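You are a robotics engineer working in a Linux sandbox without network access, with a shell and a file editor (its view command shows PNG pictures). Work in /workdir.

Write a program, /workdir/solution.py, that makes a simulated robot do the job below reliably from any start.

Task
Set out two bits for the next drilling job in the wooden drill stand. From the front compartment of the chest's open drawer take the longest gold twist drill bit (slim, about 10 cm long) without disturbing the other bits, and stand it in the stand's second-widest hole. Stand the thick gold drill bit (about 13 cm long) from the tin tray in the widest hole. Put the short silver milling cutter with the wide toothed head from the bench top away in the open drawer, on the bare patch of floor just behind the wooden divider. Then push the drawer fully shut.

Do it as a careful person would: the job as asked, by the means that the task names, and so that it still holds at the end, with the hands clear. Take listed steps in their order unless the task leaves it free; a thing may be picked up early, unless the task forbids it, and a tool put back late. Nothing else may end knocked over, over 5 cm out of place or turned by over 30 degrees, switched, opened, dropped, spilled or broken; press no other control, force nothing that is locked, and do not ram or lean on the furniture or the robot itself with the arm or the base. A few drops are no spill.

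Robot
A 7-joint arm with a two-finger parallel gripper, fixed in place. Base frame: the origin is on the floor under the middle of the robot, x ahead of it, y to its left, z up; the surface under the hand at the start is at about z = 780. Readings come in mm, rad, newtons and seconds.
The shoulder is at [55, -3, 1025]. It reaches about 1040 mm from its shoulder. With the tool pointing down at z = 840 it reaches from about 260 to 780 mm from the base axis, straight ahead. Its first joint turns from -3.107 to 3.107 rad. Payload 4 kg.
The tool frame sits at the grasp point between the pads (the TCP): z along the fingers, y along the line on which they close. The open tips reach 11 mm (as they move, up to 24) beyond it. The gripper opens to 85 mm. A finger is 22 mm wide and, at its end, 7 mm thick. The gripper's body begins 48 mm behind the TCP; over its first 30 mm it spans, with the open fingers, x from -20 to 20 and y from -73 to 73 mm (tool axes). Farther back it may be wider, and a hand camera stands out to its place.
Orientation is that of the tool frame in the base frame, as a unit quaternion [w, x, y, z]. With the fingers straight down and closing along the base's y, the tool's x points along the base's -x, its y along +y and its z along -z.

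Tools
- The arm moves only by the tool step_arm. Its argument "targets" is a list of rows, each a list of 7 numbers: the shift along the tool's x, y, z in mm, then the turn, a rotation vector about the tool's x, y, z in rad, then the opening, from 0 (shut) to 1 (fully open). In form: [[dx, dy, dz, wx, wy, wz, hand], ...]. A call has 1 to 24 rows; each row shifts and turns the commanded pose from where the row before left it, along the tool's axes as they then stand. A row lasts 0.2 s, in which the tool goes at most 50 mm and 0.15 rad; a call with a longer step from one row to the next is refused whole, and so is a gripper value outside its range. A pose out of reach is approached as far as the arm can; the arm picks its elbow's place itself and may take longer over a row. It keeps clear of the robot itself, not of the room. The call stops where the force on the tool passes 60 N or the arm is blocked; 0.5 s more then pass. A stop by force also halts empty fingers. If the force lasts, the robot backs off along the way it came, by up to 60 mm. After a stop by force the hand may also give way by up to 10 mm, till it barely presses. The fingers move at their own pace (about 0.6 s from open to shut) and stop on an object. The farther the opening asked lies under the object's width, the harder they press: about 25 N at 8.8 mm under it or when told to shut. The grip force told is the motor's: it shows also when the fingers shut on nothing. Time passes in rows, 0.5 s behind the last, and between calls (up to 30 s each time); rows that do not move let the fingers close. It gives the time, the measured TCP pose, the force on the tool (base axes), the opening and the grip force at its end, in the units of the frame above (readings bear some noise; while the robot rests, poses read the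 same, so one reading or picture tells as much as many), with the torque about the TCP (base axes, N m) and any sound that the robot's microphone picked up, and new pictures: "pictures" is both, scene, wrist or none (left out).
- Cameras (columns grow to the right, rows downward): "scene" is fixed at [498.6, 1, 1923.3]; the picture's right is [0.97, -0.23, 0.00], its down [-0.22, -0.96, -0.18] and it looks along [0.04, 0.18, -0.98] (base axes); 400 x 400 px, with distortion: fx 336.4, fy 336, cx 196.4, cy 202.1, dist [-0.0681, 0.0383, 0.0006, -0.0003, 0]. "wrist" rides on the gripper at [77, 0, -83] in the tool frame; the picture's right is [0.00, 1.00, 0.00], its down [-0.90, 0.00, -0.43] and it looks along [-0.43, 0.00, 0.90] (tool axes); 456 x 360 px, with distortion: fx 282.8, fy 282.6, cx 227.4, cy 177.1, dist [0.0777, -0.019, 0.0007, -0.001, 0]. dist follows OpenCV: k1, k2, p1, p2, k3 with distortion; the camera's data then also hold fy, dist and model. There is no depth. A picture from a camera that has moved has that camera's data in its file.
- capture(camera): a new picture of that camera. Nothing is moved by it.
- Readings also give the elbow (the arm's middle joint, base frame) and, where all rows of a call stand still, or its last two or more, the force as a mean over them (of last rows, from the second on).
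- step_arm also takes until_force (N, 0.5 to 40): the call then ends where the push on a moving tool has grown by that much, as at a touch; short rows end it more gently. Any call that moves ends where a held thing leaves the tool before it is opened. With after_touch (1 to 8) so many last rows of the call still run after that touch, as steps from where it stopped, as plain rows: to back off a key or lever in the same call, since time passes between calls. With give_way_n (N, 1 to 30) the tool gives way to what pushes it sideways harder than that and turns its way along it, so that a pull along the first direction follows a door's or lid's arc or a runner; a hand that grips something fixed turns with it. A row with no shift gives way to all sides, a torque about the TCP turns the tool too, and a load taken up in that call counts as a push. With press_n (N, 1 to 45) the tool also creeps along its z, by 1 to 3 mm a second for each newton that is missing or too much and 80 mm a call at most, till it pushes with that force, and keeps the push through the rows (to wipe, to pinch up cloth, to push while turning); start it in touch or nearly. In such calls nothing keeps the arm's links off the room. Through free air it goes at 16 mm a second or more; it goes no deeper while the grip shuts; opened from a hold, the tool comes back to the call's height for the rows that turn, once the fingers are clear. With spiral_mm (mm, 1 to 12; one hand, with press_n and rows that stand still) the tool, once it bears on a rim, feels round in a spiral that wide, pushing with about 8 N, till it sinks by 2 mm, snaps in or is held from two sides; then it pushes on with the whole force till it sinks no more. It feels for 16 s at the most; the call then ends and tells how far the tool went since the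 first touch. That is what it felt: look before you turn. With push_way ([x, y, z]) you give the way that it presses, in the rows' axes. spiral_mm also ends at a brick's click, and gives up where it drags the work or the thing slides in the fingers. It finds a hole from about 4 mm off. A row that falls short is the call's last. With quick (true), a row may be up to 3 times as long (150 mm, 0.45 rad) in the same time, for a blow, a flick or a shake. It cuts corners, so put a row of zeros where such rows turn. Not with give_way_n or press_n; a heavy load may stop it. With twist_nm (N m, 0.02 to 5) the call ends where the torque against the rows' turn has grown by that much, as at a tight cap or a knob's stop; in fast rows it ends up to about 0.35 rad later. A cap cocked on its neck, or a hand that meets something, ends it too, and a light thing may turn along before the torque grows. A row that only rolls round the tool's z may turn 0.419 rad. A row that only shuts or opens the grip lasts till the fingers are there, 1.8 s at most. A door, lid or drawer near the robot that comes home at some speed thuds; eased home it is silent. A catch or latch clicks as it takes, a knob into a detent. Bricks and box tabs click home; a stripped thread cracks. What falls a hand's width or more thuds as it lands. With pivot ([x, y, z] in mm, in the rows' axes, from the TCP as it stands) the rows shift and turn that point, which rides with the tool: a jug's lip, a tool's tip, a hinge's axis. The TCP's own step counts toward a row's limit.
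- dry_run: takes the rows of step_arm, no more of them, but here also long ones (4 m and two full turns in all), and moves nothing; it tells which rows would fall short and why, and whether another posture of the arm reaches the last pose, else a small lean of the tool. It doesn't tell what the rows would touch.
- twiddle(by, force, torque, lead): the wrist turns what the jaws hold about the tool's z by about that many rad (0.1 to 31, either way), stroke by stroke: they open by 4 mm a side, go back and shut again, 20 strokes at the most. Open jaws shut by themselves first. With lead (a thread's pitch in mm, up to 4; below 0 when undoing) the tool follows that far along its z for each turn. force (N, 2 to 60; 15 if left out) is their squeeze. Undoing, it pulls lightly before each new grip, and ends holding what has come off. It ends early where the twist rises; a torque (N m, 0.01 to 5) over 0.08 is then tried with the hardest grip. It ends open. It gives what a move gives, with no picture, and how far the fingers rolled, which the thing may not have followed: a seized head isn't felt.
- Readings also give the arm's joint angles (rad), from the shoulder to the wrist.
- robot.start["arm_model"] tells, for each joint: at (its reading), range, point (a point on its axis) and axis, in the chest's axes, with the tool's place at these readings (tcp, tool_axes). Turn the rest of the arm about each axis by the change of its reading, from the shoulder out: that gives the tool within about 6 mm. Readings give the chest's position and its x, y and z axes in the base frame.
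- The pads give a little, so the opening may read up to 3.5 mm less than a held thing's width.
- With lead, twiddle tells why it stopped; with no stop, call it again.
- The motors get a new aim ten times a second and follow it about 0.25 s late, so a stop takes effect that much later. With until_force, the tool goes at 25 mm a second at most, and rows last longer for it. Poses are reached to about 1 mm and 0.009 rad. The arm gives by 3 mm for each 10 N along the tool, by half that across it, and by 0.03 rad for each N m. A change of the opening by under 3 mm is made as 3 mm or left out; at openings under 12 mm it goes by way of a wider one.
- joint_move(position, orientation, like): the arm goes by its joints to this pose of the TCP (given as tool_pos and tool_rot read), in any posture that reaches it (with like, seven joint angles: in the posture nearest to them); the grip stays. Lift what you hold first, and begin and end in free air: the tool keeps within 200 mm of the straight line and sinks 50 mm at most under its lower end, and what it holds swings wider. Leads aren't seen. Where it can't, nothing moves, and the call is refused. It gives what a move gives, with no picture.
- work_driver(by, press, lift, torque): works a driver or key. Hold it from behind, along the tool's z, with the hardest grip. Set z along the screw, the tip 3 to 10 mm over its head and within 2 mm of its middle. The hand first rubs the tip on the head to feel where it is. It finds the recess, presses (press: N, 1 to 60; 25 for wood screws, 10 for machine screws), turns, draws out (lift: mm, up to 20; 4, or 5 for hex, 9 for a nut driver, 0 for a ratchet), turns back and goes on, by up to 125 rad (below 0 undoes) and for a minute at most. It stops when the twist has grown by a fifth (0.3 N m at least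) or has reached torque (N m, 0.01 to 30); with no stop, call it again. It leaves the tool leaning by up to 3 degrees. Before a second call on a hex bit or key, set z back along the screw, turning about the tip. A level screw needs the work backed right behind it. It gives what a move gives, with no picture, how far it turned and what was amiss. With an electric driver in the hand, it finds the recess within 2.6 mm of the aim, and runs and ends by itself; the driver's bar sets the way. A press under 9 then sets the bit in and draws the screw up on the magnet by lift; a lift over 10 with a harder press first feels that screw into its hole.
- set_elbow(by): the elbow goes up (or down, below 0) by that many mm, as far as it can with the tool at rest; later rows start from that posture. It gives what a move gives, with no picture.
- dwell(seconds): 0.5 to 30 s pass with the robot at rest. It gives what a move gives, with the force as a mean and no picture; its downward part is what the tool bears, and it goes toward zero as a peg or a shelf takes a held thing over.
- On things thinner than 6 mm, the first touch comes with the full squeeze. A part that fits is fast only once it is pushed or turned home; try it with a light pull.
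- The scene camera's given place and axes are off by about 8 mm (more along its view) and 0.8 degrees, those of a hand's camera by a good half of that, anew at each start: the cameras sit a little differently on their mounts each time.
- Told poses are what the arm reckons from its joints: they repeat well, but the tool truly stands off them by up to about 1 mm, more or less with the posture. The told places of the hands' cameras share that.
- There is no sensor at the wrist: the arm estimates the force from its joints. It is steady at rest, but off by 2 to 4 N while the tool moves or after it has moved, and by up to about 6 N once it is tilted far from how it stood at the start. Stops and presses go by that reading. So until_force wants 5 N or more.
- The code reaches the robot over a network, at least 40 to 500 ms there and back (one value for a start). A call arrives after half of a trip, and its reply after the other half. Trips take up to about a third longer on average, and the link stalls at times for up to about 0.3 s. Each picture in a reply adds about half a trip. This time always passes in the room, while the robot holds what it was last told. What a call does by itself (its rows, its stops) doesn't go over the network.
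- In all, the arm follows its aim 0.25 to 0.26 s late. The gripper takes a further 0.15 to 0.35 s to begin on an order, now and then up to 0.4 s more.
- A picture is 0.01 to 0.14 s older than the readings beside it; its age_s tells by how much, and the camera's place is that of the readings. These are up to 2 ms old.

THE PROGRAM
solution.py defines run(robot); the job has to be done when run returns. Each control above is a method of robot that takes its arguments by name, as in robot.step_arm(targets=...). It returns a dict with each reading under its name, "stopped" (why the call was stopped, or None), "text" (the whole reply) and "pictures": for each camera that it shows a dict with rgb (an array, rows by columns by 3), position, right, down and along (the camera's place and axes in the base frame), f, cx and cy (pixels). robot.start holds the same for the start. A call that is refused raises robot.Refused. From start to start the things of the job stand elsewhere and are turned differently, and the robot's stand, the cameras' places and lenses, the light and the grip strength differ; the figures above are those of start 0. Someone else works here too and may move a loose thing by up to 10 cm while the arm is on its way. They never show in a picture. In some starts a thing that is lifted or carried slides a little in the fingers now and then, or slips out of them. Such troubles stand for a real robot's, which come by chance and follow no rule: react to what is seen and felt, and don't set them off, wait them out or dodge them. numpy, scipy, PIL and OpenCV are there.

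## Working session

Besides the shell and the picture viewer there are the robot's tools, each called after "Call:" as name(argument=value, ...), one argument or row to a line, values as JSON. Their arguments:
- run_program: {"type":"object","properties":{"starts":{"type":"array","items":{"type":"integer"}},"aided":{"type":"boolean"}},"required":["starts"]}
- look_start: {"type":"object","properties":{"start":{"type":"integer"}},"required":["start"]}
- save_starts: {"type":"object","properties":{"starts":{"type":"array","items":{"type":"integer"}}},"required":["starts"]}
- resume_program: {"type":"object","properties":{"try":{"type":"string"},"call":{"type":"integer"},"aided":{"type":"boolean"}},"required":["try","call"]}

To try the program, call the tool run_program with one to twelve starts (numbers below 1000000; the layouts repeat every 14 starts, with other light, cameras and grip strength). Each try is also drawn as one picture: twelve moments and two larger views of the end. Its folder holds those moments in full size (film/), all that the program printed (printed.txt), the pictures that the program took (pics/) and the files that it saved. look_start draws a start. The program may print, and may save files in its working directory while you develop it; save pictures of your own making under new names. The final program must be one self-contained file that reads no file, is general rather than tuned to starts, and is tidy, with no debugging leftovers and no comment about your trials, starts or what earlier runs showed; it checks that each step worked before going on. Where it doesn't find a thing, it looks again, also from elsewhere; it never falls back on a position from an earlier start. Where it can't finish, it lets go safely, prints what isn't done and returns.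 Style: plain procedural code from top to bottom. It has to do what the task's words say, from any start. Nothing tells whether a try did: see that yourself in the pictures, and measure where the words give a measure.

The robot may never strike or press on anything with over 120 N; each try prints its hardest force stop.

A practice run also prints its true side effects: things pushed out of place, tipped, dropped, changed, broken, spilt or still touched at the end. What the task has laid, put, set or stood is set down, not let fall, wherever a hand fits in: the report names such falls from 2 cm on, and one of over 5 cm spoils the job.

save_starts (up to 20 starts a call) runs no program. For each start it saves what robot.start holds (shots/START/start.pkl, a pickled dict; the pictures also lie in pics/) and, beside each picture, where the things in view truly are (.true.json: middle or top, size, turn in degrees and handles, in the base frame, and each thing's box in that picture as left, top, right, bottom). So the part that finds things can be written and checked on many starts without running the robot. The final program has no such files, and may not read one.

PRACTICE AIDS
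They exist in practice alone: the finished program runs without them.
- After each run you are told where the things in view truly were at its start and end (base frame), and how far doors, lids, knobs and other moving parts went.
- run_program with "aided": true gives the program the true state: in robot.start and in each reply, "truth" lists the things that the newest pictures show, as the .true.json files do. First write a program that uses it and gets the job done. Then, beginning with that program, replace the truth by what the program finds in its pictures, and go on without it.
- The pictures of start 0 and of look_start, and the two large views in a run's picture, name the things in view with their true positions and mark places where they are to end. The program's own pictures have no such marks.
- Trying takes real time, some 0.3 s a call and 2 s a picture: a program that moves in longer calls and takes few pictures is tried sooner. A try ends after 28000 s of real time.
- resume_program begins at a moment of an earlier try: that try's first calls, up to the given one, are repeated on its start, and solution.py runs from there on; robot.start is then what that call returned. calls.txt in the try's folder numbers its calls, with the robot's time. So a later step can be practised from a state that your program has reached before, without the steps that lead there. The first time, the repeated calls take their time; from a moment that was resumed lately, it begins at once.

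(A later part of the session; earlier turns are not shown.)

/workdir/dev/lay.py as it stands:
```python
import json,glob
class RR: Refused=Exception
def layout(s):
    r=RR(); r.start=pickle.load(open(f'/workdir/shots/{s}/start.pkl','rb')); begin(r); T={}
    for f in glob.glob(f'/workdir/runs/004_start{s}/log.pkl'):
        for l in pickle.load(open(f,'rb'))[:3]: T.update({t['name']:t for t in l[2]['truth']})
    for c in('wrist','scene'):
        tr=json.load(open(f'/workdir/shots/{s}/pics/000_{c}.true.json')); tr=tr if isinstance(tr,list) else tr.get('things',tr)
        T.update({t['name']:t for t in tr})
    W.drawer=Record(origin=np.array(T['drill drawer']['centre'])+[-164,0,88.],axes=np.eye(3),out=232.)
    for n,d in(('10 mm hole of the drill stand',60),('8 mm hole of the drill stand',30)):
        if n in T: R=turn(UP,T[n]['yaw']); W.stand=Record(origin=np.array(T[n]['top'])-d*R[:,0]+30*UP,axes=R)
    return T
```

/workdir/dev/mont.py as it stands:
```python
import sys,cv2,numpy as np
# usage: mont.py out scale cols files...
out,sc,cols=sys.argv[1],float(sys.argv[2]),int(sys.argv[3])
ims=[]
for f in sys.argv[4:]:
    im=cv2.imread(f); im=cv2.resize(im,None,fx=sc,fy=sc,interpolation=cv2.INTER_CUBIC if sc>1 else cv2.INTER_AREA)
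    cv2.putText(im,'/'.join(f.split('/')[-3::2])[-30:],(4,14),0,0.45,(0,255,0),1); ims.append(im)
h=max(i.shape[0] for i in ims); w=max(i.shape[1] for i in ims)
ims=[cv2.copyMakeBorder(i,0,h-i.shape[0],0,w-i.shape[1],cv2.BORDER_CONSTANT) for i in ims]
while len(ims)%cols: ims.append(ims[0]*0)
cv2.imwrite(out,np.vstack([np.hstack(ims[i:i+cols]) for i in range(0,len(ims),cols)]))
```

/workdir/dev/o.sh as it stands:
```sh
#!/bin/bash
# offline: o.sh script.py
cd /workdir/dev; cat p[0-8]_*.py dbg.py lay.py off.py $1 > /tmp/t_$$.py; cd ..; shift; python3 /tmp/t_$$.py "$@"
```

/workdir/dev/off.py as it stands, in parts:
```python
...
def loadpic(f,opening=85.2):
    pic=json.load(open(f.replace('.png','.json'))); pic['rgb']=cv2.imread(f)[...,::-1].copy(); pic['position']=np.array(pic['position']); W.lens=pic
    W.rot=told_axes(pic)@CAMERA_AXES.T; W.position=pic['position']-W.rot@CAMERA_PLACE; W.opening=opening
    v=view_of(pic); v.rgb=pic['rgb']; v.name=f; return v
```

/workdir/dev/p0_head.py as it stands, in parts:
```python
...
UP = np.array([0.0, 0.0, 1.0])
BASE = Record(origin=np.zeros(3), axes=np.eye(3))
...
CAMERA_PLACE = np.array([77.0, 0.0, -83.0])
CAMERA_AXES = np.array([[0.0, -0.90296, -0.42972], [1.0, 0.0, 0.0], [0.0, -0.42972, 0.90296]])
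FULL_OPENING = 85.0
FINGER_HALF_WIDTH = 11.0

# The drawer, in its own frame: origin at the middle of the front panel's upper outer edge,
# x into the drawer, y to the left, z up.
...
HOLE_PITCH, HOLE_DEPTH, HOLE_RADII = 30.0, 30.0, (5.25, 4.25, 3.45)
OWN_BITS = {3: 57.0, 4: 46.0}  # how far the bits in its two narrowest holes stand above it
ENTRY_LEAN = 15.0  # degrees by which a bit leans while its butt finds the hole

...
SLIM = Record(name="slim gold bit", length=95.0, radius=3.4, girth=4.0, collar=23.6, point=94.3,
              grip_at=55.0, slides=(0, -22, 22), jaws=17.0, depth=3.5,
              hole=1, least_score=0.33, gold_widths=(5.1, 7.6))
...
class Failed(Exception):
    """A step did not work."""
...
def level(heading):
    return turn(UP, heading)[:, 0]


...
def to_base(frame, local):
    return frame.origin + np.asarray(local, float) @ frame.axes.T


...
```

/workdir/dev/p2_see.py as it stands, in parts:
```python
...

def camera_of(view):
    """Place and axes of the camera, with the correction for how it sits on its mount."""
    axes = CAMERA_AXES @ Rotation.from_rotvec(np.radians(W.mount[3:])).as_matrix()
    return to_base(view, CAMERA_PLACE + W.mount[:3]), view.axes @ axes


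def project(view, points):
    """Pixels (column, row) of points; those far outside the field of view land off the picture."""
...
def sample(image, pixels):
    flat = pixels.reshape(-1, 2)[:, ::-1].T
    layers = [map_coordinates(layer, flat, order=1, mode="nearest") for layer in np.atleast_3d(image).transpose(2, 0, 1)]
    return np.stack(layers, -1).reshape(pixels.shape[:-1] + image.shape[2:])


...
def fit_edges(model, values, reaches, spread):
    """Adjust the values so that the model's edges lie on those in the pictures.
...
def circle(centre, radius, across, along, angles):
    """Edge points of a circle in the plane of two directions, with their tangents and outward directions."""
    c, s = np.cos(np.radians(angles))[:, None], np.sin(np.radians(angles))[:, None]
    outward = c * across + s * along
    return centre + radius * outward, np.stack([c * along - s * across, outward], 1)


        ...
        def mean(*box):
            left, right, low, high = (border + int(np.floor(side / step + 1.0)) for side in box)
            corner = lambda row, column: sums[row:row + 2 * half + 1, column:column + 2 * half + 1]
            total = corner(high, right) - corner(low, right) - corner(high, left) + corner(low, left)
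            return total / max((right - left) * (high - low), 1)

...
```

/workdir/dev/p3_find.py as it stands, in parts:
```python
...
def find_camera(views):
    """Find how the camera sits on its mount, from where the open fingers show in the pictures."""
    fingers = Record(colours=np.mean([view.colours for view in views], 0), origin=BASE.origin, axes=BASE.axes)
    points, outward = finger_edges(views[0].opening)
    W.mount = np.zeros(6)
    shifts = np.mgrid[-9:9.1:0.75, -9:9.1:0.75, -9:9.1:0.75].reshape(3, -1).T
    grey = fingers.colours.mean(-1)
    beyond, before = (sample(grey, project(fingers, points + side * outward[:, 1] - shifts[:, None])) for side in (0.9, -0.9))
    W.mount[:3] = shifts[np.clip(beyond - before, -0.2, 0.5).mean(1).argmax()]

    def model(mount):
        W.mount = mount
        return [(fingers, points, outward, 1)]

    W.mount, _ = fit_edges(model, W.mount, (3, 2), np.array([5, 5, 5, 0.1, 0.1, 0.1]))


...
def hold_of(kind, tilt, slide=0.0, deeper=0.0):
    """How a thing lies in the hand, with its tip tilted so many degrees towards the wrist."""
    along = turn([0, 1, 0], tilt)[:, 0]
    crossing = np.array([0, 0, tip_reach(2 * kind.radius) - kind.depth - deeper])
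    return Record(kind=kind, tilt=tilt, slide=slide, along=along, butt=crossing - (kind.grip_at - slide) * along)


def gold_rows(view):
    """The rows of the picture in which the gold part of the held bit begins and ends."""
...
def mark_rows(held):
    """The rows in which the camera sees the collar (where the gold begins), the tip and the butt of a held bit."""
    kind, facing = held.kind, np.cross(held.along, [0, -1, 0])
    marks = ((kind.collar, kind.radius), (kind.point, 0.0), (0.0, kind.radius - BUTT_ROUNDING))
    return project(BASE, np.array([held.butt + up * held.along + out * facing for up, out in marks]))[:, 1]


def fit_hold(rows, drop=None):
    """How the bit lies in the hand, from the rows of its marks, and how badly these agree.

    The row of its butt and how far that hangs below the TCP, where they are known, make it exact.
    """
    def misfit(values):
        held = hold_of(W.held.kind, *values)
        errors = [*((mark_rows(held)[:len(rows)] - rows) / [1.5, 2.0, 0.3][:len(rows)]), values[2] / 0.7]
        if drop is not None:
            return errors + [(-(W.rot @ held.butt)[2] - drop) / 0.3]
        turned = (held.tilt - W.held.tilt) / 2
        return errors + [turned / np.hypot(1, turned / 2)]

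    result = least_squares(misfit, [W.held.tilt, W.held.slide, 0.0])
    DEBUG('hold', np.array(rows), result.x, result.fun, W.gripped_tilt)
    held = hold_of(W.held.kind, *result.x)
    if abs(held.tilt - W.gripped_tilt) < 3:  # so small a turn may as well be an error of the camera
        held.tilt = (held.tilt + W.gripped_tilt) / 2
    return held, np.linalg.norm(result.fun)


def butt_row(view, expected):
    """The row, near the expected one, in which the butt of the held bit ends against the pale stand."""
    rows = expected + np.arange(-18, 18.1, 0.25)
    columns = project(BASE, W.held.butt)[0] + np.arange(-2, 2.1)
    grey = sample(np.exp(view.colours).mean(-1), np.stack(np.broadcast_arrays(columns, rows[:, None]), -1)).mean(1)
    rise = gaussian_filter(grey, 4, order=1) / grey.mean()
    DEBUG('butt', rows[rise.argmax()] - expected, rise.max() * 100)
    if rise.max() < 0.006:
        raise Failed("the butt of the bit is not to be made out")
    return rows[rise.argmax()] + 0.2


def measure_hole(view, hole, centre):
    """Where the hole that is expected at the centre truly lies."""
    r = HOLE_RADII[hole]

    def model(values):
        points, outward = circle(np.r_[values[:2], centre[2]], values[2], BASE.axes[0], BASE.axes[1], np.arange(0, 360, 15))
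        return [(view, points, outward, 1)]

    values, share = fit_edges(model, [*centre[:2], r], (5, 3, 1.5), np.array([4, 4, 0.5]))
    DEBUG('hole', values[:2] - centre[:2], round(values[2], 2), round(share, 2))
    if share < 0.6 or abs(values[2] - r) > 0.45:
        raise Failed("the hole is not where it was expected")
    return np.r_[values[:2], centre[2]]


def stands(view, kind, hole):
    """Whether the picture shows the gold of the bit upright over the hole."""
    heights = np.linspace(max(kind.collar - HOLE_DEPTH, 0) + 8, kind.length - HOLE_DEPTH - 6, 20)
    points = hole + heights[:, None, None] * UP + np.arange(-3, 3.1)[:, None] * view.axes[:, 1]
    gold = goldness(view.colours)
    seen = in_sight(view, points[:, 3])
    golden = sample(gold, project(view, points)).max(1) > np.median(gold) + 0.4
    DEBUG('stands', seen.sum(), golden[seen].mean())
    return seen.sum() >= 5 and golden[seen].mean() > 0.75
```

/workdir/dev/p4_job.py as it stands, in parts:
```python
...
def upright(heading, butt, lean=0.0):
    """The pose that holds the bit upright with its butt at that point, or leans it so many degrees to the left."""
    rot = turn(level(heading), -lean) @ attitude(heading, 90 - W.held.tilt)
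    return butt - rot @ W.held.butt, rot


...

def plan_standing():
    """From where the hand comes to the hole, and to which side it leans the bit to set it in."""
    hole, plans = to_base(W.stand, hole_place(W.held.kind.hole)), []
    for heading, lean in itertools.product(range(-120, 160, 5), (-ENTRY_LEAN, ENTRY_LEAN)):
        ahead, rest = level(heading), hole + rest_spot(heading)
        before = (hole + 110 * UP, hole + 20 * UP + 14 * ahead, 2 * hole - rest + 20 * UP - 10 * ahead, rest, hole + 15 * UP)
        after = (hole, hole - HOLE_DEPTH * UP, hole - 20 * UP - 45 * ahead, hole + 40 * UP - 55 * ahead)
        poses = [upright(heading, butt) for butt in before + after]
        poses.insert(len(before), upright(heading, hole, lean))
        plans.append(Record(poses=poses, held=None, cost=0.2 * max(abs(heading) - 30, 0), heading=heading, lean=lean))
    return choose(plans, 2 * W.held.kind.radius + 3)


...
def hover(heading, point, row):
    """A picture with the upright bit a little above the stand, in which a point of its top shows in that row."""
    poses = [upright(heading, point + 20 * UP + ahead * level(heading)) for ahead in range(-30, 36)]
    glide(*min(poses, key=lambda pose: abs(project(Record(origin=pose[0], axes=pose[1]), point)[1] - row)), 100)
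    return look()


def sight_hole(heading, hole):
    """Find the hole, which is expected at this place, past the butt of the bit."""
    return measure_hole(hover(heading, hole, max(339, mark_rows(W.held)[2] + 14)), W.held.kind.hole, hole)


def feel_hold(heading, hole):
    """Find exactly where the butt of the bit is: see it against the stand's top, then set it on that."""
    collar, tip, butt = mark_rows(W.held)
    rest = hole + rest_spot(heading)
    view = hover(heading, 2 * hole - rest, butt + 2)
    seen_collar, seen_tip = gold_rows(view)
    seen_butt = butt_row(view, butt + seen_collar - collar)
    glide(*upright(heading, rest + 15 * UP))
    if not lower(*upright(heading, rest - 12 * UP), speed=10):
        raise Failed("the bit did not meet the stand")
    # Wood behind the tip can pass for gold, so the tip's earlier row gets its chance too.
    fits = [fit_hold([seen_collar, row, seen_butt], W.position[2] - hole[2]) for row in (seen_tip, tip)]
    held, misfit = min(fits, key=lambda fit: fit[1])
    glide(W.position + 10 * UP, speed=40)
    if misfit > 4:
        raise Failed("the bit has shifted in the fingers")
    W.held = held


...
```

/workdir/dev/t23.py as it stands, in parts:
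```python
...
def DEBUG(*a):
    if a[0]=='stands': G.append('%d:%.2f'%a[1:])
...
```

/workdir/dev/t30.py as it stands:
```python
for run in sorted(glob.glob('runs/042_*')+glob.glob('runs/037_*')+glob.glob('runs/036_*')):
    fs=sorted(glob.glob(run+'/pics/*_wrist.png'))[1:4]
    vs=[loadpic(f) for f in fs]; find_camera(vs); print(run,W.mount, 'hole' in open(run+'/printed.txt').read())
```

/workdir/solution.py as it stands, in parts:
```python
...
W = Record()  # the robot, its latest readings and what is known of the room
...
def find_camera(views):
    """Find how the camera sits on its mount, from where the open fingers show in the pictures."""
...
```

View /workdir/dev/tmp.png

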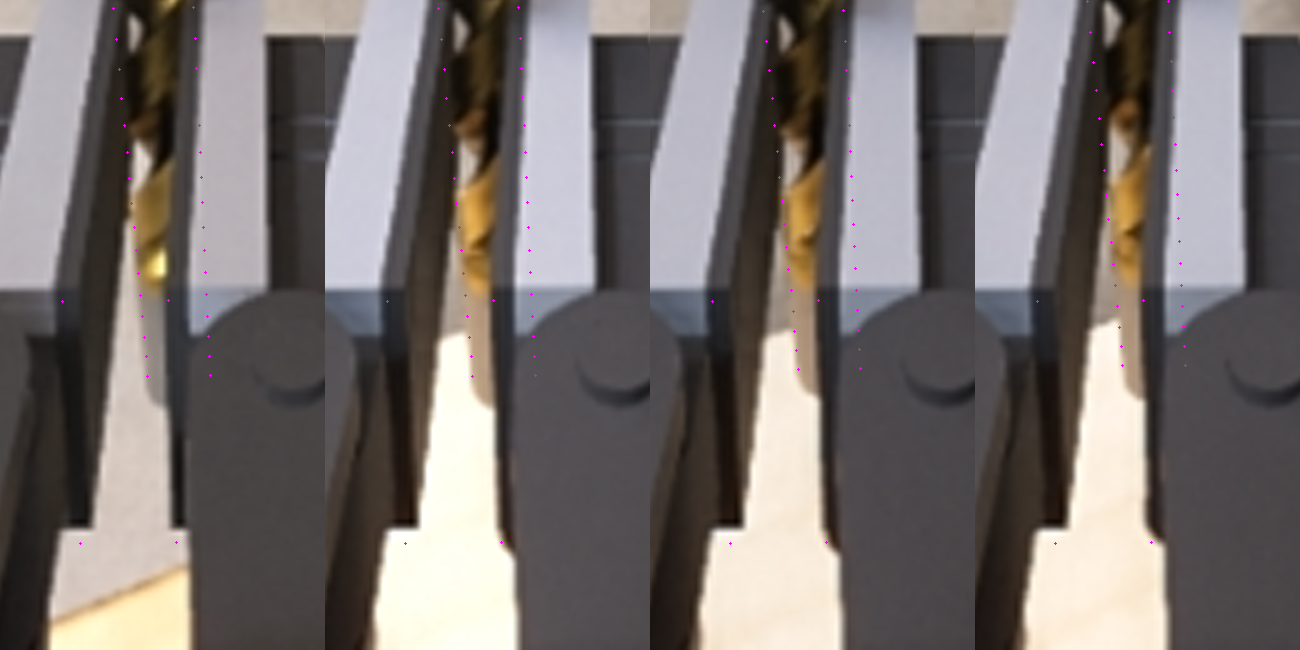

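Call:
save_starts(
  starts=[7000,7001,7002,7003,7004,7005,7006,7007,7008,7009,7010,7011,7012,7013,7014,7015,7016,7017,7018,7019],
)

```text
shots/7000: start.pkl, pics/000_scene.true.json, pics/000_wrist.true.json
shots/7001: start.pkl, pics/000_scene.true.json, pics/000_wrist.true.json
shots/7002: start.pkl, pics/000_scene.true.json, pics/000_wrist.true.json
shots/7003: start.pkl, pics/000_scene.true.json, pics/000_wrist.true.json
shots/7004: start.pkl, pics/000_scene.true.json, pics/000_wrist.true.json
shots/7005: start.pkl, pics/000_scene.true.json, pics/000_wrist.true.json
shots/7006: start.pkl, pics/000_scene.true.json, pics/000_wrist.true.json
shots/7007: start.pkl, pics/000_scene.true.json, pics/000_wrist.true.json
shots/7008: start.pkl, pics/000_scene.true.json, pics/000_wrist.true.json
shots/7009: start.pkl, pics/000_scene.true.json, pics/000_wrist.true.json
shots/7010: start.pkl, pics/000_scene.true.json, pics/000_wrist.true.json
shots/7011: start.pkl, pics/000_scene.true.json, pics/000_wrist.true.json
shots/7012: start.pkl, pics/000_scene.true.json, pics/000_wrist.true.json
shots/7013: start.pkl, pics/000_scene.true.json, pics/000_wrist.true.json
shots/7014: start.pkl, pics/000_scene.true.json, pics/000_wrist.true.json
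shots/7015: start.pkl, pics/000_scene.true.json, pics/000_wrist.true.json
shots/7016: start.pkl, pics/000_scene.true.json, pics/000_wrist.true.json
shots/7017: start.pkl, pics/000_scene.true.json, pics/000_wrist.true.json
shots/7018: start.pkl, pics/000_scene.true.json, pics/000_wrist.true.json
shots/7019: start.pkl, pics/000_scene.true.json, pics/000_wrist.true.json
```

```bash
cd /workdir; cmp solution.py dev/final_v2.py && echo same; ls shots | tr '\n' ' '; cat > dev/t32.py <<'E'
import os
for d in sorted(glob.glob('shots/7*')):
    if len(sys.argv)>1 and int(d.split('/')[1])<int(sys.argv[1]): continue
    v=loadpic(d+'/pics/000_wrist.png'); find_camera([v]); s=int(d.split('/')[1])
    if np.abs(W.mount[:3]).max()>6.5: print(s,'layout',s%14,W.mount)
E
dev/o.sh t32.py; grep -h "hold \[" runs/036_*/debug.txt | awk 'NF>0' | head -30; grep -h " butt " runs/036_*/debug.txt | head -20
```

```text
same
0 1 10 11 12 13 2 3 4 5 6 7 7000 7001 7002 7003 7004 7005 7006 7007 7008 7009 7010 7011 7012 7013 7014 7015 7016 7017 7018 7019 8 9 7 layout 7 [ 3.78 -8.83 -6.89 -0.03 -0.06  0.14]
7004 layout 4 [ 8.87  2.24 -4.51  0.08 -0.04 -0.24]
7008 layout 8 [ 4.27  0.84 -6.54 -0.03 -0.47 -0.46]
7010 layout 10 [ 5.48 -1.52 -9.59  0.03  0.14  0.65]
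7011 layout 11 [ 4.51  4.59 -7.54  0.02  0.06  0.4 ]
7013 layout 13 [ 4.28 -3.89 -7.11  0.04  0.03  0.08]
7017 layout 3 [ 0.16 -6.79 -6.35  0.02  0.02  0.03]
   66 hold [272.5 157.5] [18.36  3.3  -0.04] [ 0.13 -0.08 -0.06  0.27] 17.82
   79 hold [272.5  157.5  293.74] [17.73  2.72 -0.24] [ 0.71  0.04 -0.07 -0.34 -0.1 ] 17.82
   79 hold [272.5  157.35 293.74] [17.7   2.73 -0.26] [ 0.7   0.07 -0.07 -0.37 -0.11] 17.82
  148 hold [257.5  54.5] [11.02  1.26 -0.28] [ 0.56 -0.28 -0.4   0.57] 9.82
  159 hold [257.5   80.5  316.27] [13.21 -0.49  2.59] [ 4.84 -8.16 -1.22  3.7   4.59] 9.82
  159 hold [257.5   53.94 316.27] [ 9.74  1.35 -0.09] [ 0.88 -0.85 -0.09 -0.13  0.32] 9.82
   68 hold [276.5 150.5] [10.74 -0.17 -0.08] [ 0.24 -0.16 -0.11  0.49] 9.73
   80 hold [276.5  150.5  300.47] [11.55  0.44  0.29] [-0.38 -0.31  0.01  0.42  0.19] 9.73
   80 hold [276.5  150.17 300.47] [11.49  0.46  0.25] [-0.4  -0.23  0.02  0.35  0.16] 9.73
  145 hold [252.5  51.5] [10.78  0.64 -0.08] [ 0.17 -0.09 -0.11  0.15] 10.48
  158 hold [252.5    5.5  311.62] [ 5.87  3.24 -1.55] [-3.38 16.17  0.33 -2.22 -8.3 ] 10.48
  158 hold [252.5   51.33 311.62] [ 9.1   0.56 -0.03] [ 0.56 -0.66 -0.06 -0.04  0.26] 10.48
   69 hold [284.5 163.5] [12.48  2.29  0.06] [-0.16  0.11  0.08 -0.33] 13.16
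   83 hold [285.5  162.5  307.69] [12.1   2.84  0.3 ] [-0.78 -0.11  0.07  0.43  0.15] 13.16
   83 hold [285.5  163.72 307.69] [12.33  2.77  0.48] [-0.66 -0.41  0.03  0.69  0.27] 13.16
  150 hold [262.5  79.5] [16.03  1.6  -0.12] [ 0.27 -0.12 -0.18  1.62] 10.52
  172 hold [262.5   78.5  317.06] [11.24 -1.46 -1.85] [ 2.07  1.49  0.03 -2.65 -1.33] 10.52
  172 hold [262.5   79.26 317.06] [11.33 -1.51 -1.78] [ 2.16  1.26  0.01 -2.54 -1.22] 10.52
   67 hold [264.5 144.5] [12.79  0.72 -0.02] [ 0.07 -0.05 -0.03  0.12] 12.55
   81 hold [265.5  144.5  287.94] [13.03  0.1  -0.27] [-0.49  0.66  0.12 -0.38 -0.22] 12.55
   81 hold [265.5  144.41 287.94] [13.01  0.11 -0.28] [-0.5   0.68  0.12 -0.4  -0.23] 12.55
  147 hold [241.5  51.5] [12.29  1.01 -0.27] [ 0.62 -0.32 -0.38  0.64] 10.95
  160 hold [242.5    5.5  299.53] [ 6.46  2.88 -2.33] [-3.08 16.97  0.39 -3.33 -8.34] 10.95
  160 hold [242.5   50.86 299.53] [10.03  0.28 -0.42] [ 0.83  0.12 -0.02 -0.61 -0.28] 10.95
   72 hold [279.5 159.5] [11.47  0.3   0.03] [-0.11  0.08  0.05 -0.21] 11.89
   86 hold [279.5  159.5  301.78] [12.03  1.01  0.35] [-0.67 -0.27  0.05  0.5   0.2 ] 11.89
   86 hold [279.5  159.65 301.78] [12.06  1.    0.37] [-0.66 -0.31  0.04  0.53  0.22] 11.89
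  158 hold [255.5  66.5] [11.27  1.42 -0.16] [ 0.36 -0.19 -0.23  0.36] 10.54
  174 hold [255.5   69.5  311.45] [10.32  0.52 -0.26] [ 1.25 -0.7  -0.1  -0.38  0.11] 10.54
  174 hold [255.5   66.12 311.45] [ 9.91  0.73 -0.57] [ 0.81  0.36  0.01 -0.81 -0.42] 10.54
   75 butt 1.25 4.91
  155 butt 3.25 3.25
   76 butt -1.25 4.31
  155 butt 3.25 3.03
   80 butt -1.0 4.45
  169 butt 9.0 3.31
   78 butt -1.25 4.66
  156 butt 4.0 2.81
   82 butt -1.5 4.05
  170 butt 2.75 3.11
   87 butt -0.5 4.74
  187 butt 3.5 4.14
   76 butt -0.75 4.24
  159 butt 6.25 6.12
   89 butt -4.75 4.9
  201 butt 2.0 4.99
```

Call:
save_starts(
  starts=[7020,7021,7022,7023,7024,7025,7026,7027,7028,7029,7030,7031,7032,7033,7034,7035,7036,7037,7038,7039],
)

```text
shots/7020: start.pkl, pics/000_scene.true.json, pics/000_wrist.true.json
shots/7021: start.pkl, pics/000_scene.true.json, pics/000_wrist.true.json
shots/7022: start.pkl, pics/000_scene.true.json, pics/000_wrist.true.json
shots/7023: start.pkl, pics/000_scene.true.json, pics/000_wrist.true.json
shots/7024: start.pkl, pics/000_scene.true.json, pics/000_wrist.true.json
shots/7025: start.pkl, pics/000_scene.true.json, pics/000_wrist.true.json
shots/7026: start.pkl, pics/000_scene.true.json, pics/000_wrist.true.json
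shots/7027: start.pkl, pics/000_scene.true.json, pics/000_wrist.true.json
shots/7028: start.pkl, pics/000_scene.true.json, pics/000_wrist.true.json
shots/7029: start.pkl, pics/000_scene.true.json, pics/000_wrist.true.json
shots/7030: start.pkl, pics/000_scene.true.json, pics/000_wrist.true.json
shots/7031: start.pkl, pics/000_scene.true.json, pics/000_wrist.true.json
shots/7032: start.pkl, pics/000_scene.true.json, pics/000_wrist.true.json
shots/7033: start.pkl, pics/000_scene.true.json, pics/000_wrist.true.json
shots/7034: start.pkl, pics/000_scene.true.json, pics/000_wrist.true.json
shots/7035: start.pkl, pics/000_scene.true.json, pics/000_wrist.true.json
shots/7036: start.pkl, pics/000_scene.true.json, pics/000_wrist.true.json
shots/7037: start.pkl, pics/000_scene.true.json, pics/000_wrist.true.json
shots/7038: start.pkl, pics/000_scene.true.json, pics/000_wrist.true.json
shots/7039: start.pkl, pics/000_scene.true.json, pics/000_wrist.true.json
```

Call:
save_starts(
  starts=[7040,7041,7042,7043,7044,7045,7046,7047,7048,7049,7050,7051,7052,7053,7054,7055,7056,7057,7058,7059],
)

```text
shots/7040: start.pkl, pics/000_scene.true.json, pics/000_wrist.true.json
shots/7041: start.pkl, pics/000_scene.true.json, pics/000_wrist.true.json
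shots/7042: start.pkl, pics/000_scene.true.json, pics/000_wrist.true.json
shots/7043: start.pkl, pics/000_scene.true.json, pics/000_wrist.true.json
shots/7044: start.pkl, pics/000_scene.true.json, pics/000_wrist.true.json
shots/7045: start.pkl, pics/000_scene.true.json, pics/000_wrist.true.json
shots/7046: start.pkl, pics/000_scene.true.json, pics/000_wrist.true.json
shots/7047: start.pkl, pics/000_scene.true.json, pics/000_wrist.true.json
shots/7048: start.pkl, pics/000_scene.true.json, pics/000_wrist.true.json
shots/7049: start.pkl, pics/000_scene.true.json, pics/000_wrist.true.json
shots/7050: start.pkl, pics/000_scene.true.json, pics/000_wrist.true.json
shots/7051: start.pkl, pics/000_scene.true.json, pics/000_wrist.true.json
shots/7052: start.pkl, pics/000_scene.true.json, pics/000_wrist.true.json
shots/7053: start.pkl, pics/000_scene.true.json, pics/000_wrist.true.json
shots/7054: start.pkl, pics/000_scene.true.json, pics/000_wrist.true.json
shots/7055: start.pkl, pics/000_scene.true.json, pics/000_wrist.true.json
shots/7056: start.pkl, pics/000_scene.true.json, pics/000_wrist.true.json
shots/7057: start.pkl, pics/000_scene.true.json, pics/000_wrist.true.json
shots/7058: start.pkl, pics/000_scene.true.json, pics/000_wrist.true.json
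shots/7059: start.pkl, pics/000_scene.true.json, pics/000_wrist.true.json
```

Call:
save_starts(
  starts=[7060,7061,7062,7063,7064,7065,7066,7067,7068,7069,7070,7071,7072,7073,7074,7075,7076,7077,7078,7079],
)

```text
shots/7060: start.pkl, pics/000_scene.true.json, pics/000_wrist.true.json
shots/7061: start.pkl, pics/000_scene.true.json, pics/000_wrist.true.json
shots/7062: start.pkl, pics/000_scene.true.json, pics/000_wrist.true.json
shots/7063: start.pkl, pics/000_scene.true.json, pics/000_wrist.true.json
shots/7064: start.pkl, pics/000_scene.true.json, pics/000_wrist.true.json
shots/7065: start.pkl, pics/000_scene.true.json, pics/000_wrist.true.json
shots/7066: start.pkl, pics/000_scene.true.json, pics/000_wrist.true.json
shots/7067: start.pkl, pics/000_scene.true.json, pics/000_wrist.true.json
shots/7068: start.pkl, pics/000_scene.true.json, pics/000_wrist.true.json
shots/7069: start.pkl, pics/000_scene.true.json, pics/000_wrist.true.json
shots/7070: start.pkl, pics/000_scene.true.json, pics/000_wrist.true.json
shots/7071: start.pkl, pics/000_scene.true.json, pics/000_wrist.true.json
shots/7072: start.pkl, pics/000_scene.true.json, pics/000_wrist.true.json
shots/7073: start.pkl, pics/000_scene.true.json, pics/000_wrist.true.json
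shots/7074: start.pkl, pics/000_scene.true.json, pics/000_wrist.true.json
shots/7075: start.pkl, pics/000_scene.true.json, pics/000_wrist.true.json
shots/7076: start.pkl, pics/000_scene.true.json, pics/000_wrist.true.json
shots/7077: start.pkl, pics/000_scene.true.json, pics/000_wrist.true.json
shots/7078: start.pkl, pics/000_scene.true.json, pics/000_wrist.true.json
shots/7079: start.pkl, pics/000_scene.true.json, pics/000_wrist.true.json
```

```bash
cd /workdir; python3 - <<'E'
import re
s=open('dev/p3_find.py').read()
s=s.replace("shifts = np.mgrid[-9:9.1:0.75, -9:9.1:0.75, -9:9.1:0.75].reshape(3, -1).T","shifts = np.mgrid[-12:12.1:0.75, -12:12.1:0.75, -15:15.1:1.0].reshape(3, -1).T")
open('dev/p3_find.py','w').write(s)
E
time dev/o.sh t32.py 7000; dev/o.sh t30.py | head -40
```

```text
7002 layout 2 [  5.88  -2.61 -11.96  -0.03  -0.08  -0.03]
7004 layout 4 [ 8.89  2.23 -4.5   0.07 -0.03 -0.24]
7008 layout 8 [ 4.26  0.73 -6.54 -0.03 -0.42 -0.47]
7010 layout 10 [ 5.48 -1.52 -9.59  0.03  0.14  0.65]
7011 layout 11 [  8.06   3.29 -11.96  -0.06  -0.06   0.35]
7013 layout 13 [ 4.29 -3.89 -7.11  0.04  0.03  0.08]
7017 layout 3 [ 0.16 -6.79 -6.35  0.02  0.02  0.03]
7020 layout 6 [-6.96  3.32  6.76 -0.07 -0.01  0.46]
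7021 layout 7 [-3.36 -6.73  3.08 -0.   -0.01  0.34]
7025 layout 11 [ 3.45  1.53 -7.13  0.07  0.08  0.42]
7034 layout 6 [ -0.91   2.29 -12.92   0.03   0.08   0.15]
7036 layout 8 [-1.41  1.93  7.5  -0.04 -0.    0.03]
7042 layout 0 [ 4.87 -1.24 -8.37  0.01 -0.16  0.05]
7043 layout 1 [ 7.18 -0.77 -6.8  -0.03 -0.08  0.07]
7050 layout 8 [ 6.75  3.31 -6.44  0.    0.06 -0.05]
7057 layout 1 [ 3.84  1.3  -8.1  -0.03 -0.26 -0.26]
7058 layout 2 [  3.86  -0.09 -12.69  -0.04  -0.22   0.08]
7061 layout 5 [ 0.68  1.24 10.6  -0.01  0.03 -0.24]
7062 layout 6 [-1.39 -1.65  7.99 -0.02 -0.01 -0.27]
7064 layout 8 [ 3.13  3.1  -7.02 -0.1  -0.15  0.74]
7068 layout 12 [ 2.49  7.29 -1.16 -0.    0.33 -0.07]
runs/036_start208 [-2.18 -6.6   3.05  0.08  0.08  0.13] False
runs/036_start209 [-3.63 -0.27  0.16  0.1   0.09  0.12] False
runs/036_start210 [ 2.62 -2.29  1.7   0.04  0.07  0.23] False
runs/036_start211 [-3.19 -1.76 -6.22 -0.07  0.36  0.07] False
runs/036_start212 [ 1.28 -1.25 -2.2   0.03 -0.03 -0.3 ] False
runs/036_start213 [-1.26 -5.16  3.19  0.02  0.16 -0.09] False
runs/036_start216 [ 3.77  3.62  0.39  0.02 -0.02 -0.2 ] False
runs/036_start220 [-1.01  3.76  0.48 -0.01 -0.01 -0.53] False
runs/037_start308 [-3.6  -5.57 11.02  0.07 -0.01 -0.07] True
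runs/037_start309 [ 5.92 -1.09 -9.41  0.03 -0.1  -0.47] False
runs/037_start310 [-2.17  5.41  1.04  0.03  0.29 -0.01] False
runs/037_start311 [-2.15 -0.49 -2.88  0.09  0.02 -0.08] False
runs/037_start312 [ 1.3  -0.15 -4.69  0.03  0.07  0.18] False
runs/037_start313 [-0.04  4.81 -1.25 -0.02  0.01 -0.02] False
runs/037_start314 [ 1.87 -4.92 -0.49  0.04  0.11  0.19] False
runs/037_start315 [-1.07  1.55 -0.78 -0.   -0.38  0.18] False
runs/037_start316 [-2.45  0.16  1.87 -0.01  0.11  0.42] False
runs/037_start317 [-1.96 -2.01 -3.43 -0.01 -0.01 -0.03] False
runs/037_start320 [-0.92  4.63 -3.6  -0.    0.15 -0.11] False
runs/037_start321 [-0.53 -1.99 -3.82  0.05  0.05  0.09] False
runs/042_start4200 [ 1.56  2.44 -2.9   0.08  0.08  0.15] False
runs/042_start4201 [ 4.73  1.18 -7.82  0.09 -0.04 -0.24] False
runs/042_start4202 [ 4.1   5.25 -4.04  0.11 -0.01  0.01] False
runs/042_start4203 [-3.21  3.8  -0.89  0.12 -0.01 -0.37] False
runs/042_start4204 [-0.34 -1.32  7.83  0.04  0.09 -0.05] False
runs/042_start4205 [ 2.2   0.63 -3.51  0.13  0.05  0.03] False
runs/042_start4206 [-0.14 -2.24 -0.43  0.05  0.   -0.44] False
runs/042_start4207 [-6.88  1.06  0.29  0.   -0.02 -0.17] False
runs/042_start4210 [ 0.55  5.27 -1.32  0.02  0.   -0.34] False
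runs/042_start4211 [4.18 9.14 3.34 0.01 0.12 0.08] True
runs/042_start4212 [-4.05 -2.48  9.56  0.07 -0.01  0.05] False
runs/042_start4213 [-5.84  3.38  3.84 -0.02 -0.04 -0.23] False
real	0m22.546s
user	0m19.616s
sys	0m3.026s
```

```bash
cd /workdir; python3 - <<'E'
s=open('dev/p3_find.py').read()
s=s.replace("shifts = np.mgrid[-12:12.1:0.75, -12:12.1:0.75, -15:15.1:1.0].reshape(3, -1).T",
            "shifts = np.mgrid[-12:12.1:0.75, -10.5:10.6:0.75, -18:18.1:1.2].reshape(3, -1).T @ CAMERA_AXES.T")
old=s[s.index("def butt_row("):s.index("def stands(")]
new='''def butt_row(view, expected):
    """The row, near the expected one, in which the butt of the held bit ends against the pale stand; None if it is hidden."""
    radius, butt, eye = W.held.kind.radius, W.held.butt, camera_in_hand()
    # From a camera that sits to one side, a finger may hide the butt's middle; then its rim is read farther out.
    share = (FINGER_HALF_WIDTH - butt[0]) / (eye[0] - butt[0])
    aside = max(abs(eye[1]) * share - radius, 0) / (1 - share)
    if aside > 0.6 * radius:
        return None
    middle, read, curved = project(BASE, butt + [(0, 0, 0), (0, -np.sign(eye[1]) * aside, 0), (0, 0, -aside ** 2 / radius)])
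    rows, columns = expected + np.arange(-18, 18.1, 0.25), read[0] + np.arange(-2, 2.1)
    grey = sample(np.exp(view.colours).mean(-1), np.stack(np.broadcast_arrays(columns, rows[:, None]), -1)).mean(1)
    rise = gaussian_filter(grey, 4, order=1) / grey.mean()
    DEBUG('butt', rows[rise.argmax()] - expected, rise.max() * 100, aside, curved[1] - middle[1])
    return rows[rise.argmax()] + 0.2 + curved[1] - middle[1] if rise.max() > 0.006 else None


def measure_hole(view, hole, centre):
    """Where the hole that is expected at the centre truly lies; None if it does not show there."""
    r = HOLE_RADII[hole]

    def model(values):
        points, outward = circle(np.r_[values[:2], centre[2]], values[2], BASE.axes[0], BASE.axes[1], np.arange(0, 360, 15))
        return [(view, points, outward, 1)]

    values, share = fit_edges(model, [*centre[:2], r], (5, 3, 1.5), np.array([4, 4, 0.5]))
    DEBUG('hole', values[:2] - centre[:2], round(values[2], 2), round(share, 2))
    return np.r_[values[:2], centre[2]] if share >= 0.6 and abs(values[2] - r) <= 0.45 else None


'''
s=s.replace(old,new)
old=s[s.index("        if drop is not None:\n            return errors"):s.index("    result = least_squares(misfit, [W.held.tilt")]
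new='''        if drop is not None:
            errors.append((-(W.rot @ held.butt)[2] - drop) / 0.3)
        if len(rows) < 3:
            turned = (held.tilt - W.held.tilt) / 2
            errors.append(turned / np.hypot(1, turned / 2))
        return errors

'''
s=s.replace(old,new)
open('dev/p3_find.py','w').write(s)

s=open('dev/p2_see.py').read()
s=s.replace('''def camera_of(view):
    """Place and axes of the camera, with the correction for how it sits on its mount."""
    axes = CAMERA_AXES @ Rotation.from_rotvec(np.radians(W.mount[3:])).as_matrix()
    return to_base(view, CAMERA_PLACE + W.mount[:3]), view.axes @ axes
''','''def camera_in_hand():
    return CAMERA_PLACE + W.mount[:3]


def camera_of(view):
    """Place and axes of the camera, with the correction for how it sits on its mount."""
    axes = CAMERA_AXES @ Rotation.from_rotvec(np.radians(W.mount[3:])).as_matrix()
    return to_base(view, camera_in_hand()), view.axes @ axes
''')
open('dev/p2_see.py','w').write(s)

s=open('dev/p0_head.py').read()
s=s.replace("FINGER_HALF_WIDTH = 11.0\n","FINGER_HALF_WIDTH = 11.0\nPAD_END = np.array([-11.0, 0.0, -13.0])  # past this point the camera sees through a wider gap between the shut fingers\n")
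open('dev/p0_head.py','w').write(s)

s=open('dev/p4_job.py').read()
s=s.replace('''def plan_standing():''','''def slant(heading):
    """How far beside a hole the hand has to hover for the camera, which sits off its middle, to see it between the fingers."""
    eye = camera_in_hand()
    return eye[1] * (HOVER - W.held.butt[0]) / eye[0] * level(heading - 90)


def plan_standing():''')
s=s.replace('''        before = (hole + 110 * UP, hole + 20 * UP + 14 * ahead, 2 * hole - rest + 20 * UP - 10 * ahead, rest, hole + 15 * UP)
''','''        before = (hole + 110 * UP, hole + HOVER * UP + 14 * ahead + slant(heading), 2 * hole - rest + HOVER * UP - 10 * ahead,
                  rest, hole + 15 * UP)
''')
s=s.replace("poses = [upright(heading, point + 20 * UP + ahead","poses = [upright(heading, point + HOVER * UP + ahead")
old=s[s.index("def sight_hole("):s.index("def feel_hold(")]
new='''def sight_hole(heading, hole):
    """Find the hole, which is expected at this place or a little to one side, past the butt of the bit."""
    row = max(np.clip(project(BASE, PAD_END)[1] + 10, 339, 349), mark_rows(W.held)[2] + 14)
    for aside in (0, 3, -3):
        guess = hole + aside * level(heading + 90)
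        found = measure_hole(hover(heading, guess + slant(heading), row), W.held.kind.hole, guess)
        if found is not None:
            return found
    raise Failed("the hole is not where it was expected")


'''
s=s.replace(old,new)
s=s.replace('''    fits = [fit_hold([seen_collar, row, seen_butt], W.position[2] - hole[2]) for row in (seen_tip, tip)]
''','''    marks = [[seen_collar, row] + ([] if seen_butt is None else [seen_butt]) for row in (seen_tip, tip)]
    fits = [fit_hold(rows, W.position[2] - hole[2]) for rows in marks]
''')
open('dev/p4_job.py','w').write(s)
s=open('dev/p0_head.py').read()
s=s.replace("ENTRY_LEAN = 15.0","HOVER = 20.0  # how high over the stand a bit's butt hangs while the camera looks past it\nENTRY_LEAN = 15.0")
open('dev/p0_head.py','w').write(s)
E
cat > dev/t33.py <<'E'
run='runs/042_start4211'
fs=sorted(glob.glob(run+'/pics/*_wrist.png'))[1:4]
find_camera([loadpic(f) for f in fs]); print(W.mount, project(BASE,PAD_END))
for n in ('047','059','122'):
    W.held=hold_of(SLIM,13); W.gripped_tilt=13
    v=loadpic(f'{run}/pics/{n}_wrist.png',6.5)
    rows=gold_rows(v); W.held,_=fit_hold(rows); print(n,rows,mark_rows(W.held), butt_row(v,mark_rows(W.held)[2]), slant(0))
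E
dev/o.sh t33.py; dev/o.sh t30.py | md5sum;  dev/o.sh t30.py | sed -n '1,40p' | cut -c1-70 | head -34; cat runs/042_start4202/printed.txt; ls runs/042_start4202/pics | grep png | tr '\n' ' '
```

```text
[4.12 9.21 3.33 0.01 0.1  0.13] [200.45 335.3 ]
    0 hold [286.5 165.5] [12.93  4.19  0.01] [-0.02  0.01  0.01 -0.03] 13
    0 butt 1.5 3.13 1.61 1.2
047 (np.float64(286.5), np.float64(165.5)) [286.47 165.52 309.14] 312.03881955474793 [ 0.   -7.89  0.  ]
    0 hold [285.5 167.5] [13.89  3.94 -0.07] [ 0.2  -0.13 -0.1   0.44] 13
    0 butt 0.75 3.44 1.61 1.19
059 (np.float64(285.5), np.float64(167.5)) [285.8  167.24 307.69] 309.82674332569684 [ 0.   -7.89  0.  ]
    0 hold [284.5 164.5] [13.66  5.09 -0.06] [ 0.16 -0.1  -0.08  0.33] 13
    0 butt 2.0 3.31 1.53 1.06
122 (np.float64(284.5), np.float64(164.5)) [284.74 164.29 307.02] 310.2853077531508 [ 0.   -7.77  0.  ]
493d662fa989272cb6f7b6d8afaec725  -
runs/036_start208 [-2.2  -6.63  3.07  0.08  0.08  0.11] False
runs/036_start209 [-3.63 -0.26  0.15  0.11  0.09  0.12] False
runs/036_start210 [ 2.61 -2.33  1.68  0.04  0.08  0.22] False
runs/036_start211 [-3.16 -1.69 -6.21 -0.09  0.33  0.08] False
runs/036_start212 [ 1.28 -1.26 -2.19  0.02 -0.02 -0.29] False
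runs/036_start213 [-1.26 -5.15  3.18  0.02  0.16 -0.09] False
runs/036_start216 [ 3.77  3.63  0.4   0.02 -0.02 -0.2 ] False
runs/036_start220 [-1.03  3.83  0.47 -0.   -0.04 -0.52] False
runs/037_start308 [-3.57 -5.58 11.05  0.06  0.01 -0.06] True
runs/037_start309 [ 5.91 -1.12 -9.41  0.03 -0.09 -0.49] False
runs/037_start310 [-2.16  5.41  1.04  0.03  0.29 -0.01] False
runs/037_start311 [-2.12 -0.49 -2.86  0.07  0.02 -0.08] False
runs/037_start312 [ 1.29 -0.15 -4.71  0.03  0.07  0.18] False
runs/037_start313 [-0.05  4.8  -1.25 -0.02  0.02 -0.02] False
runs/037_start314 [ 1.87 -4.92 -0.49  0.03  0.1   0.18] False
runs/037_start315 [-1.06  1.38 -0.88 -0.   -0.34  0.11] False
runs/037_start316 [-2.46  0.19  1.87 -0.    0.1   0.42] False
runs/037_start317 [-1.97 -2.   -3.45 -0.   -0.01 -0.02] False
runs/037_start320 [-0.93  4.7  -3.61 -0.01  0.13 -0.09] False
runs/037_start321 [-0.53 -1.99 -3.81  0.05  0.04  0.08] False
runs/042_start4200 [ 1.58  2.42 -2.89  0.06  0.08  0.14] False
runs/042_start4201 [ 4.71  1.21 -7.84  0.09 -0.05 -0.24] False
runs/042_start4202 [ 4.1   5.26 -4.02  0.11 -0.02  0.  ] False
runs/042_start4203 [-3.21  3.83 -0.87  0.11 -0.02 -0.37] False
runs/042_start4204 [-0.34 -1.3   7.82  0.04  0.08 -0.04] False
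runs/042_start4205 [ 2.2   0.63 -3.51  0.13  0.05  0.04] False
runs/042_start4206 [-0.19 -2.66 -0.37  0.1   0.14 -0.57] False
runs/042_start4207 [-6.89  1.04  0.29 -0.   -0.01 -0.19] False
runs/042_start4210 [ 0.54  5.27 -1.31  0.01  0.01 -0.33] False
runs/042_start4211 [4.12 9.21 3.33 0.01 0.1  0.13] True
runs/042_start4212 [-4.04 -2.48  9.56  0.07 -0.01  0.05] False
runs/042_start4213 [-5.85  3.36  3.83 -0.02 -0.04 -0.24] False
A try failed because the drill stand is not to be made out.
Done.
000_scene.png 000_wrist.png 005_wrist.png 008_wrist.png 012_wrist.png 015_wrist.png 017_wrist.png 021_wrist.png 024_wrist.png 026_wrist.png 030_wrist.png 040_wrist.png 045_wrist.png 047_wrist.png 053_wrist.png 063_wrist.png 071_wrist.png 074_wrist.png 076_wrist.png 080_wrist.png 090_wrist.png 093_wrist.png 097_wrist.png 099_wrist.png 102_wrist.png 104_wrist.png 108_wrist.png 111_wrist.png 114_wrist.png 116_wrist.png 118_wrist.png 121_wrist.png 125_wrist.png 127_wrist.png 133_wrist.png 141_wrist.png 144_wrist.png 148_wrist.png 150_wrist.png 169_wrist.png 
```

```bash
cd /workdir; P=runs/042_start4202/pics; python3 dev/mont.py dev/tmp.png 1 3 $P/063_wrist.png $P/090_wrist.png $P/093_wrist.png $P/097_wrist.png $P/099_wrist.png $P/102_wrist.png $P/104_wrist.png $P/108_wrist.png $P/111_wrist.png
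```

```text
(no output)
```

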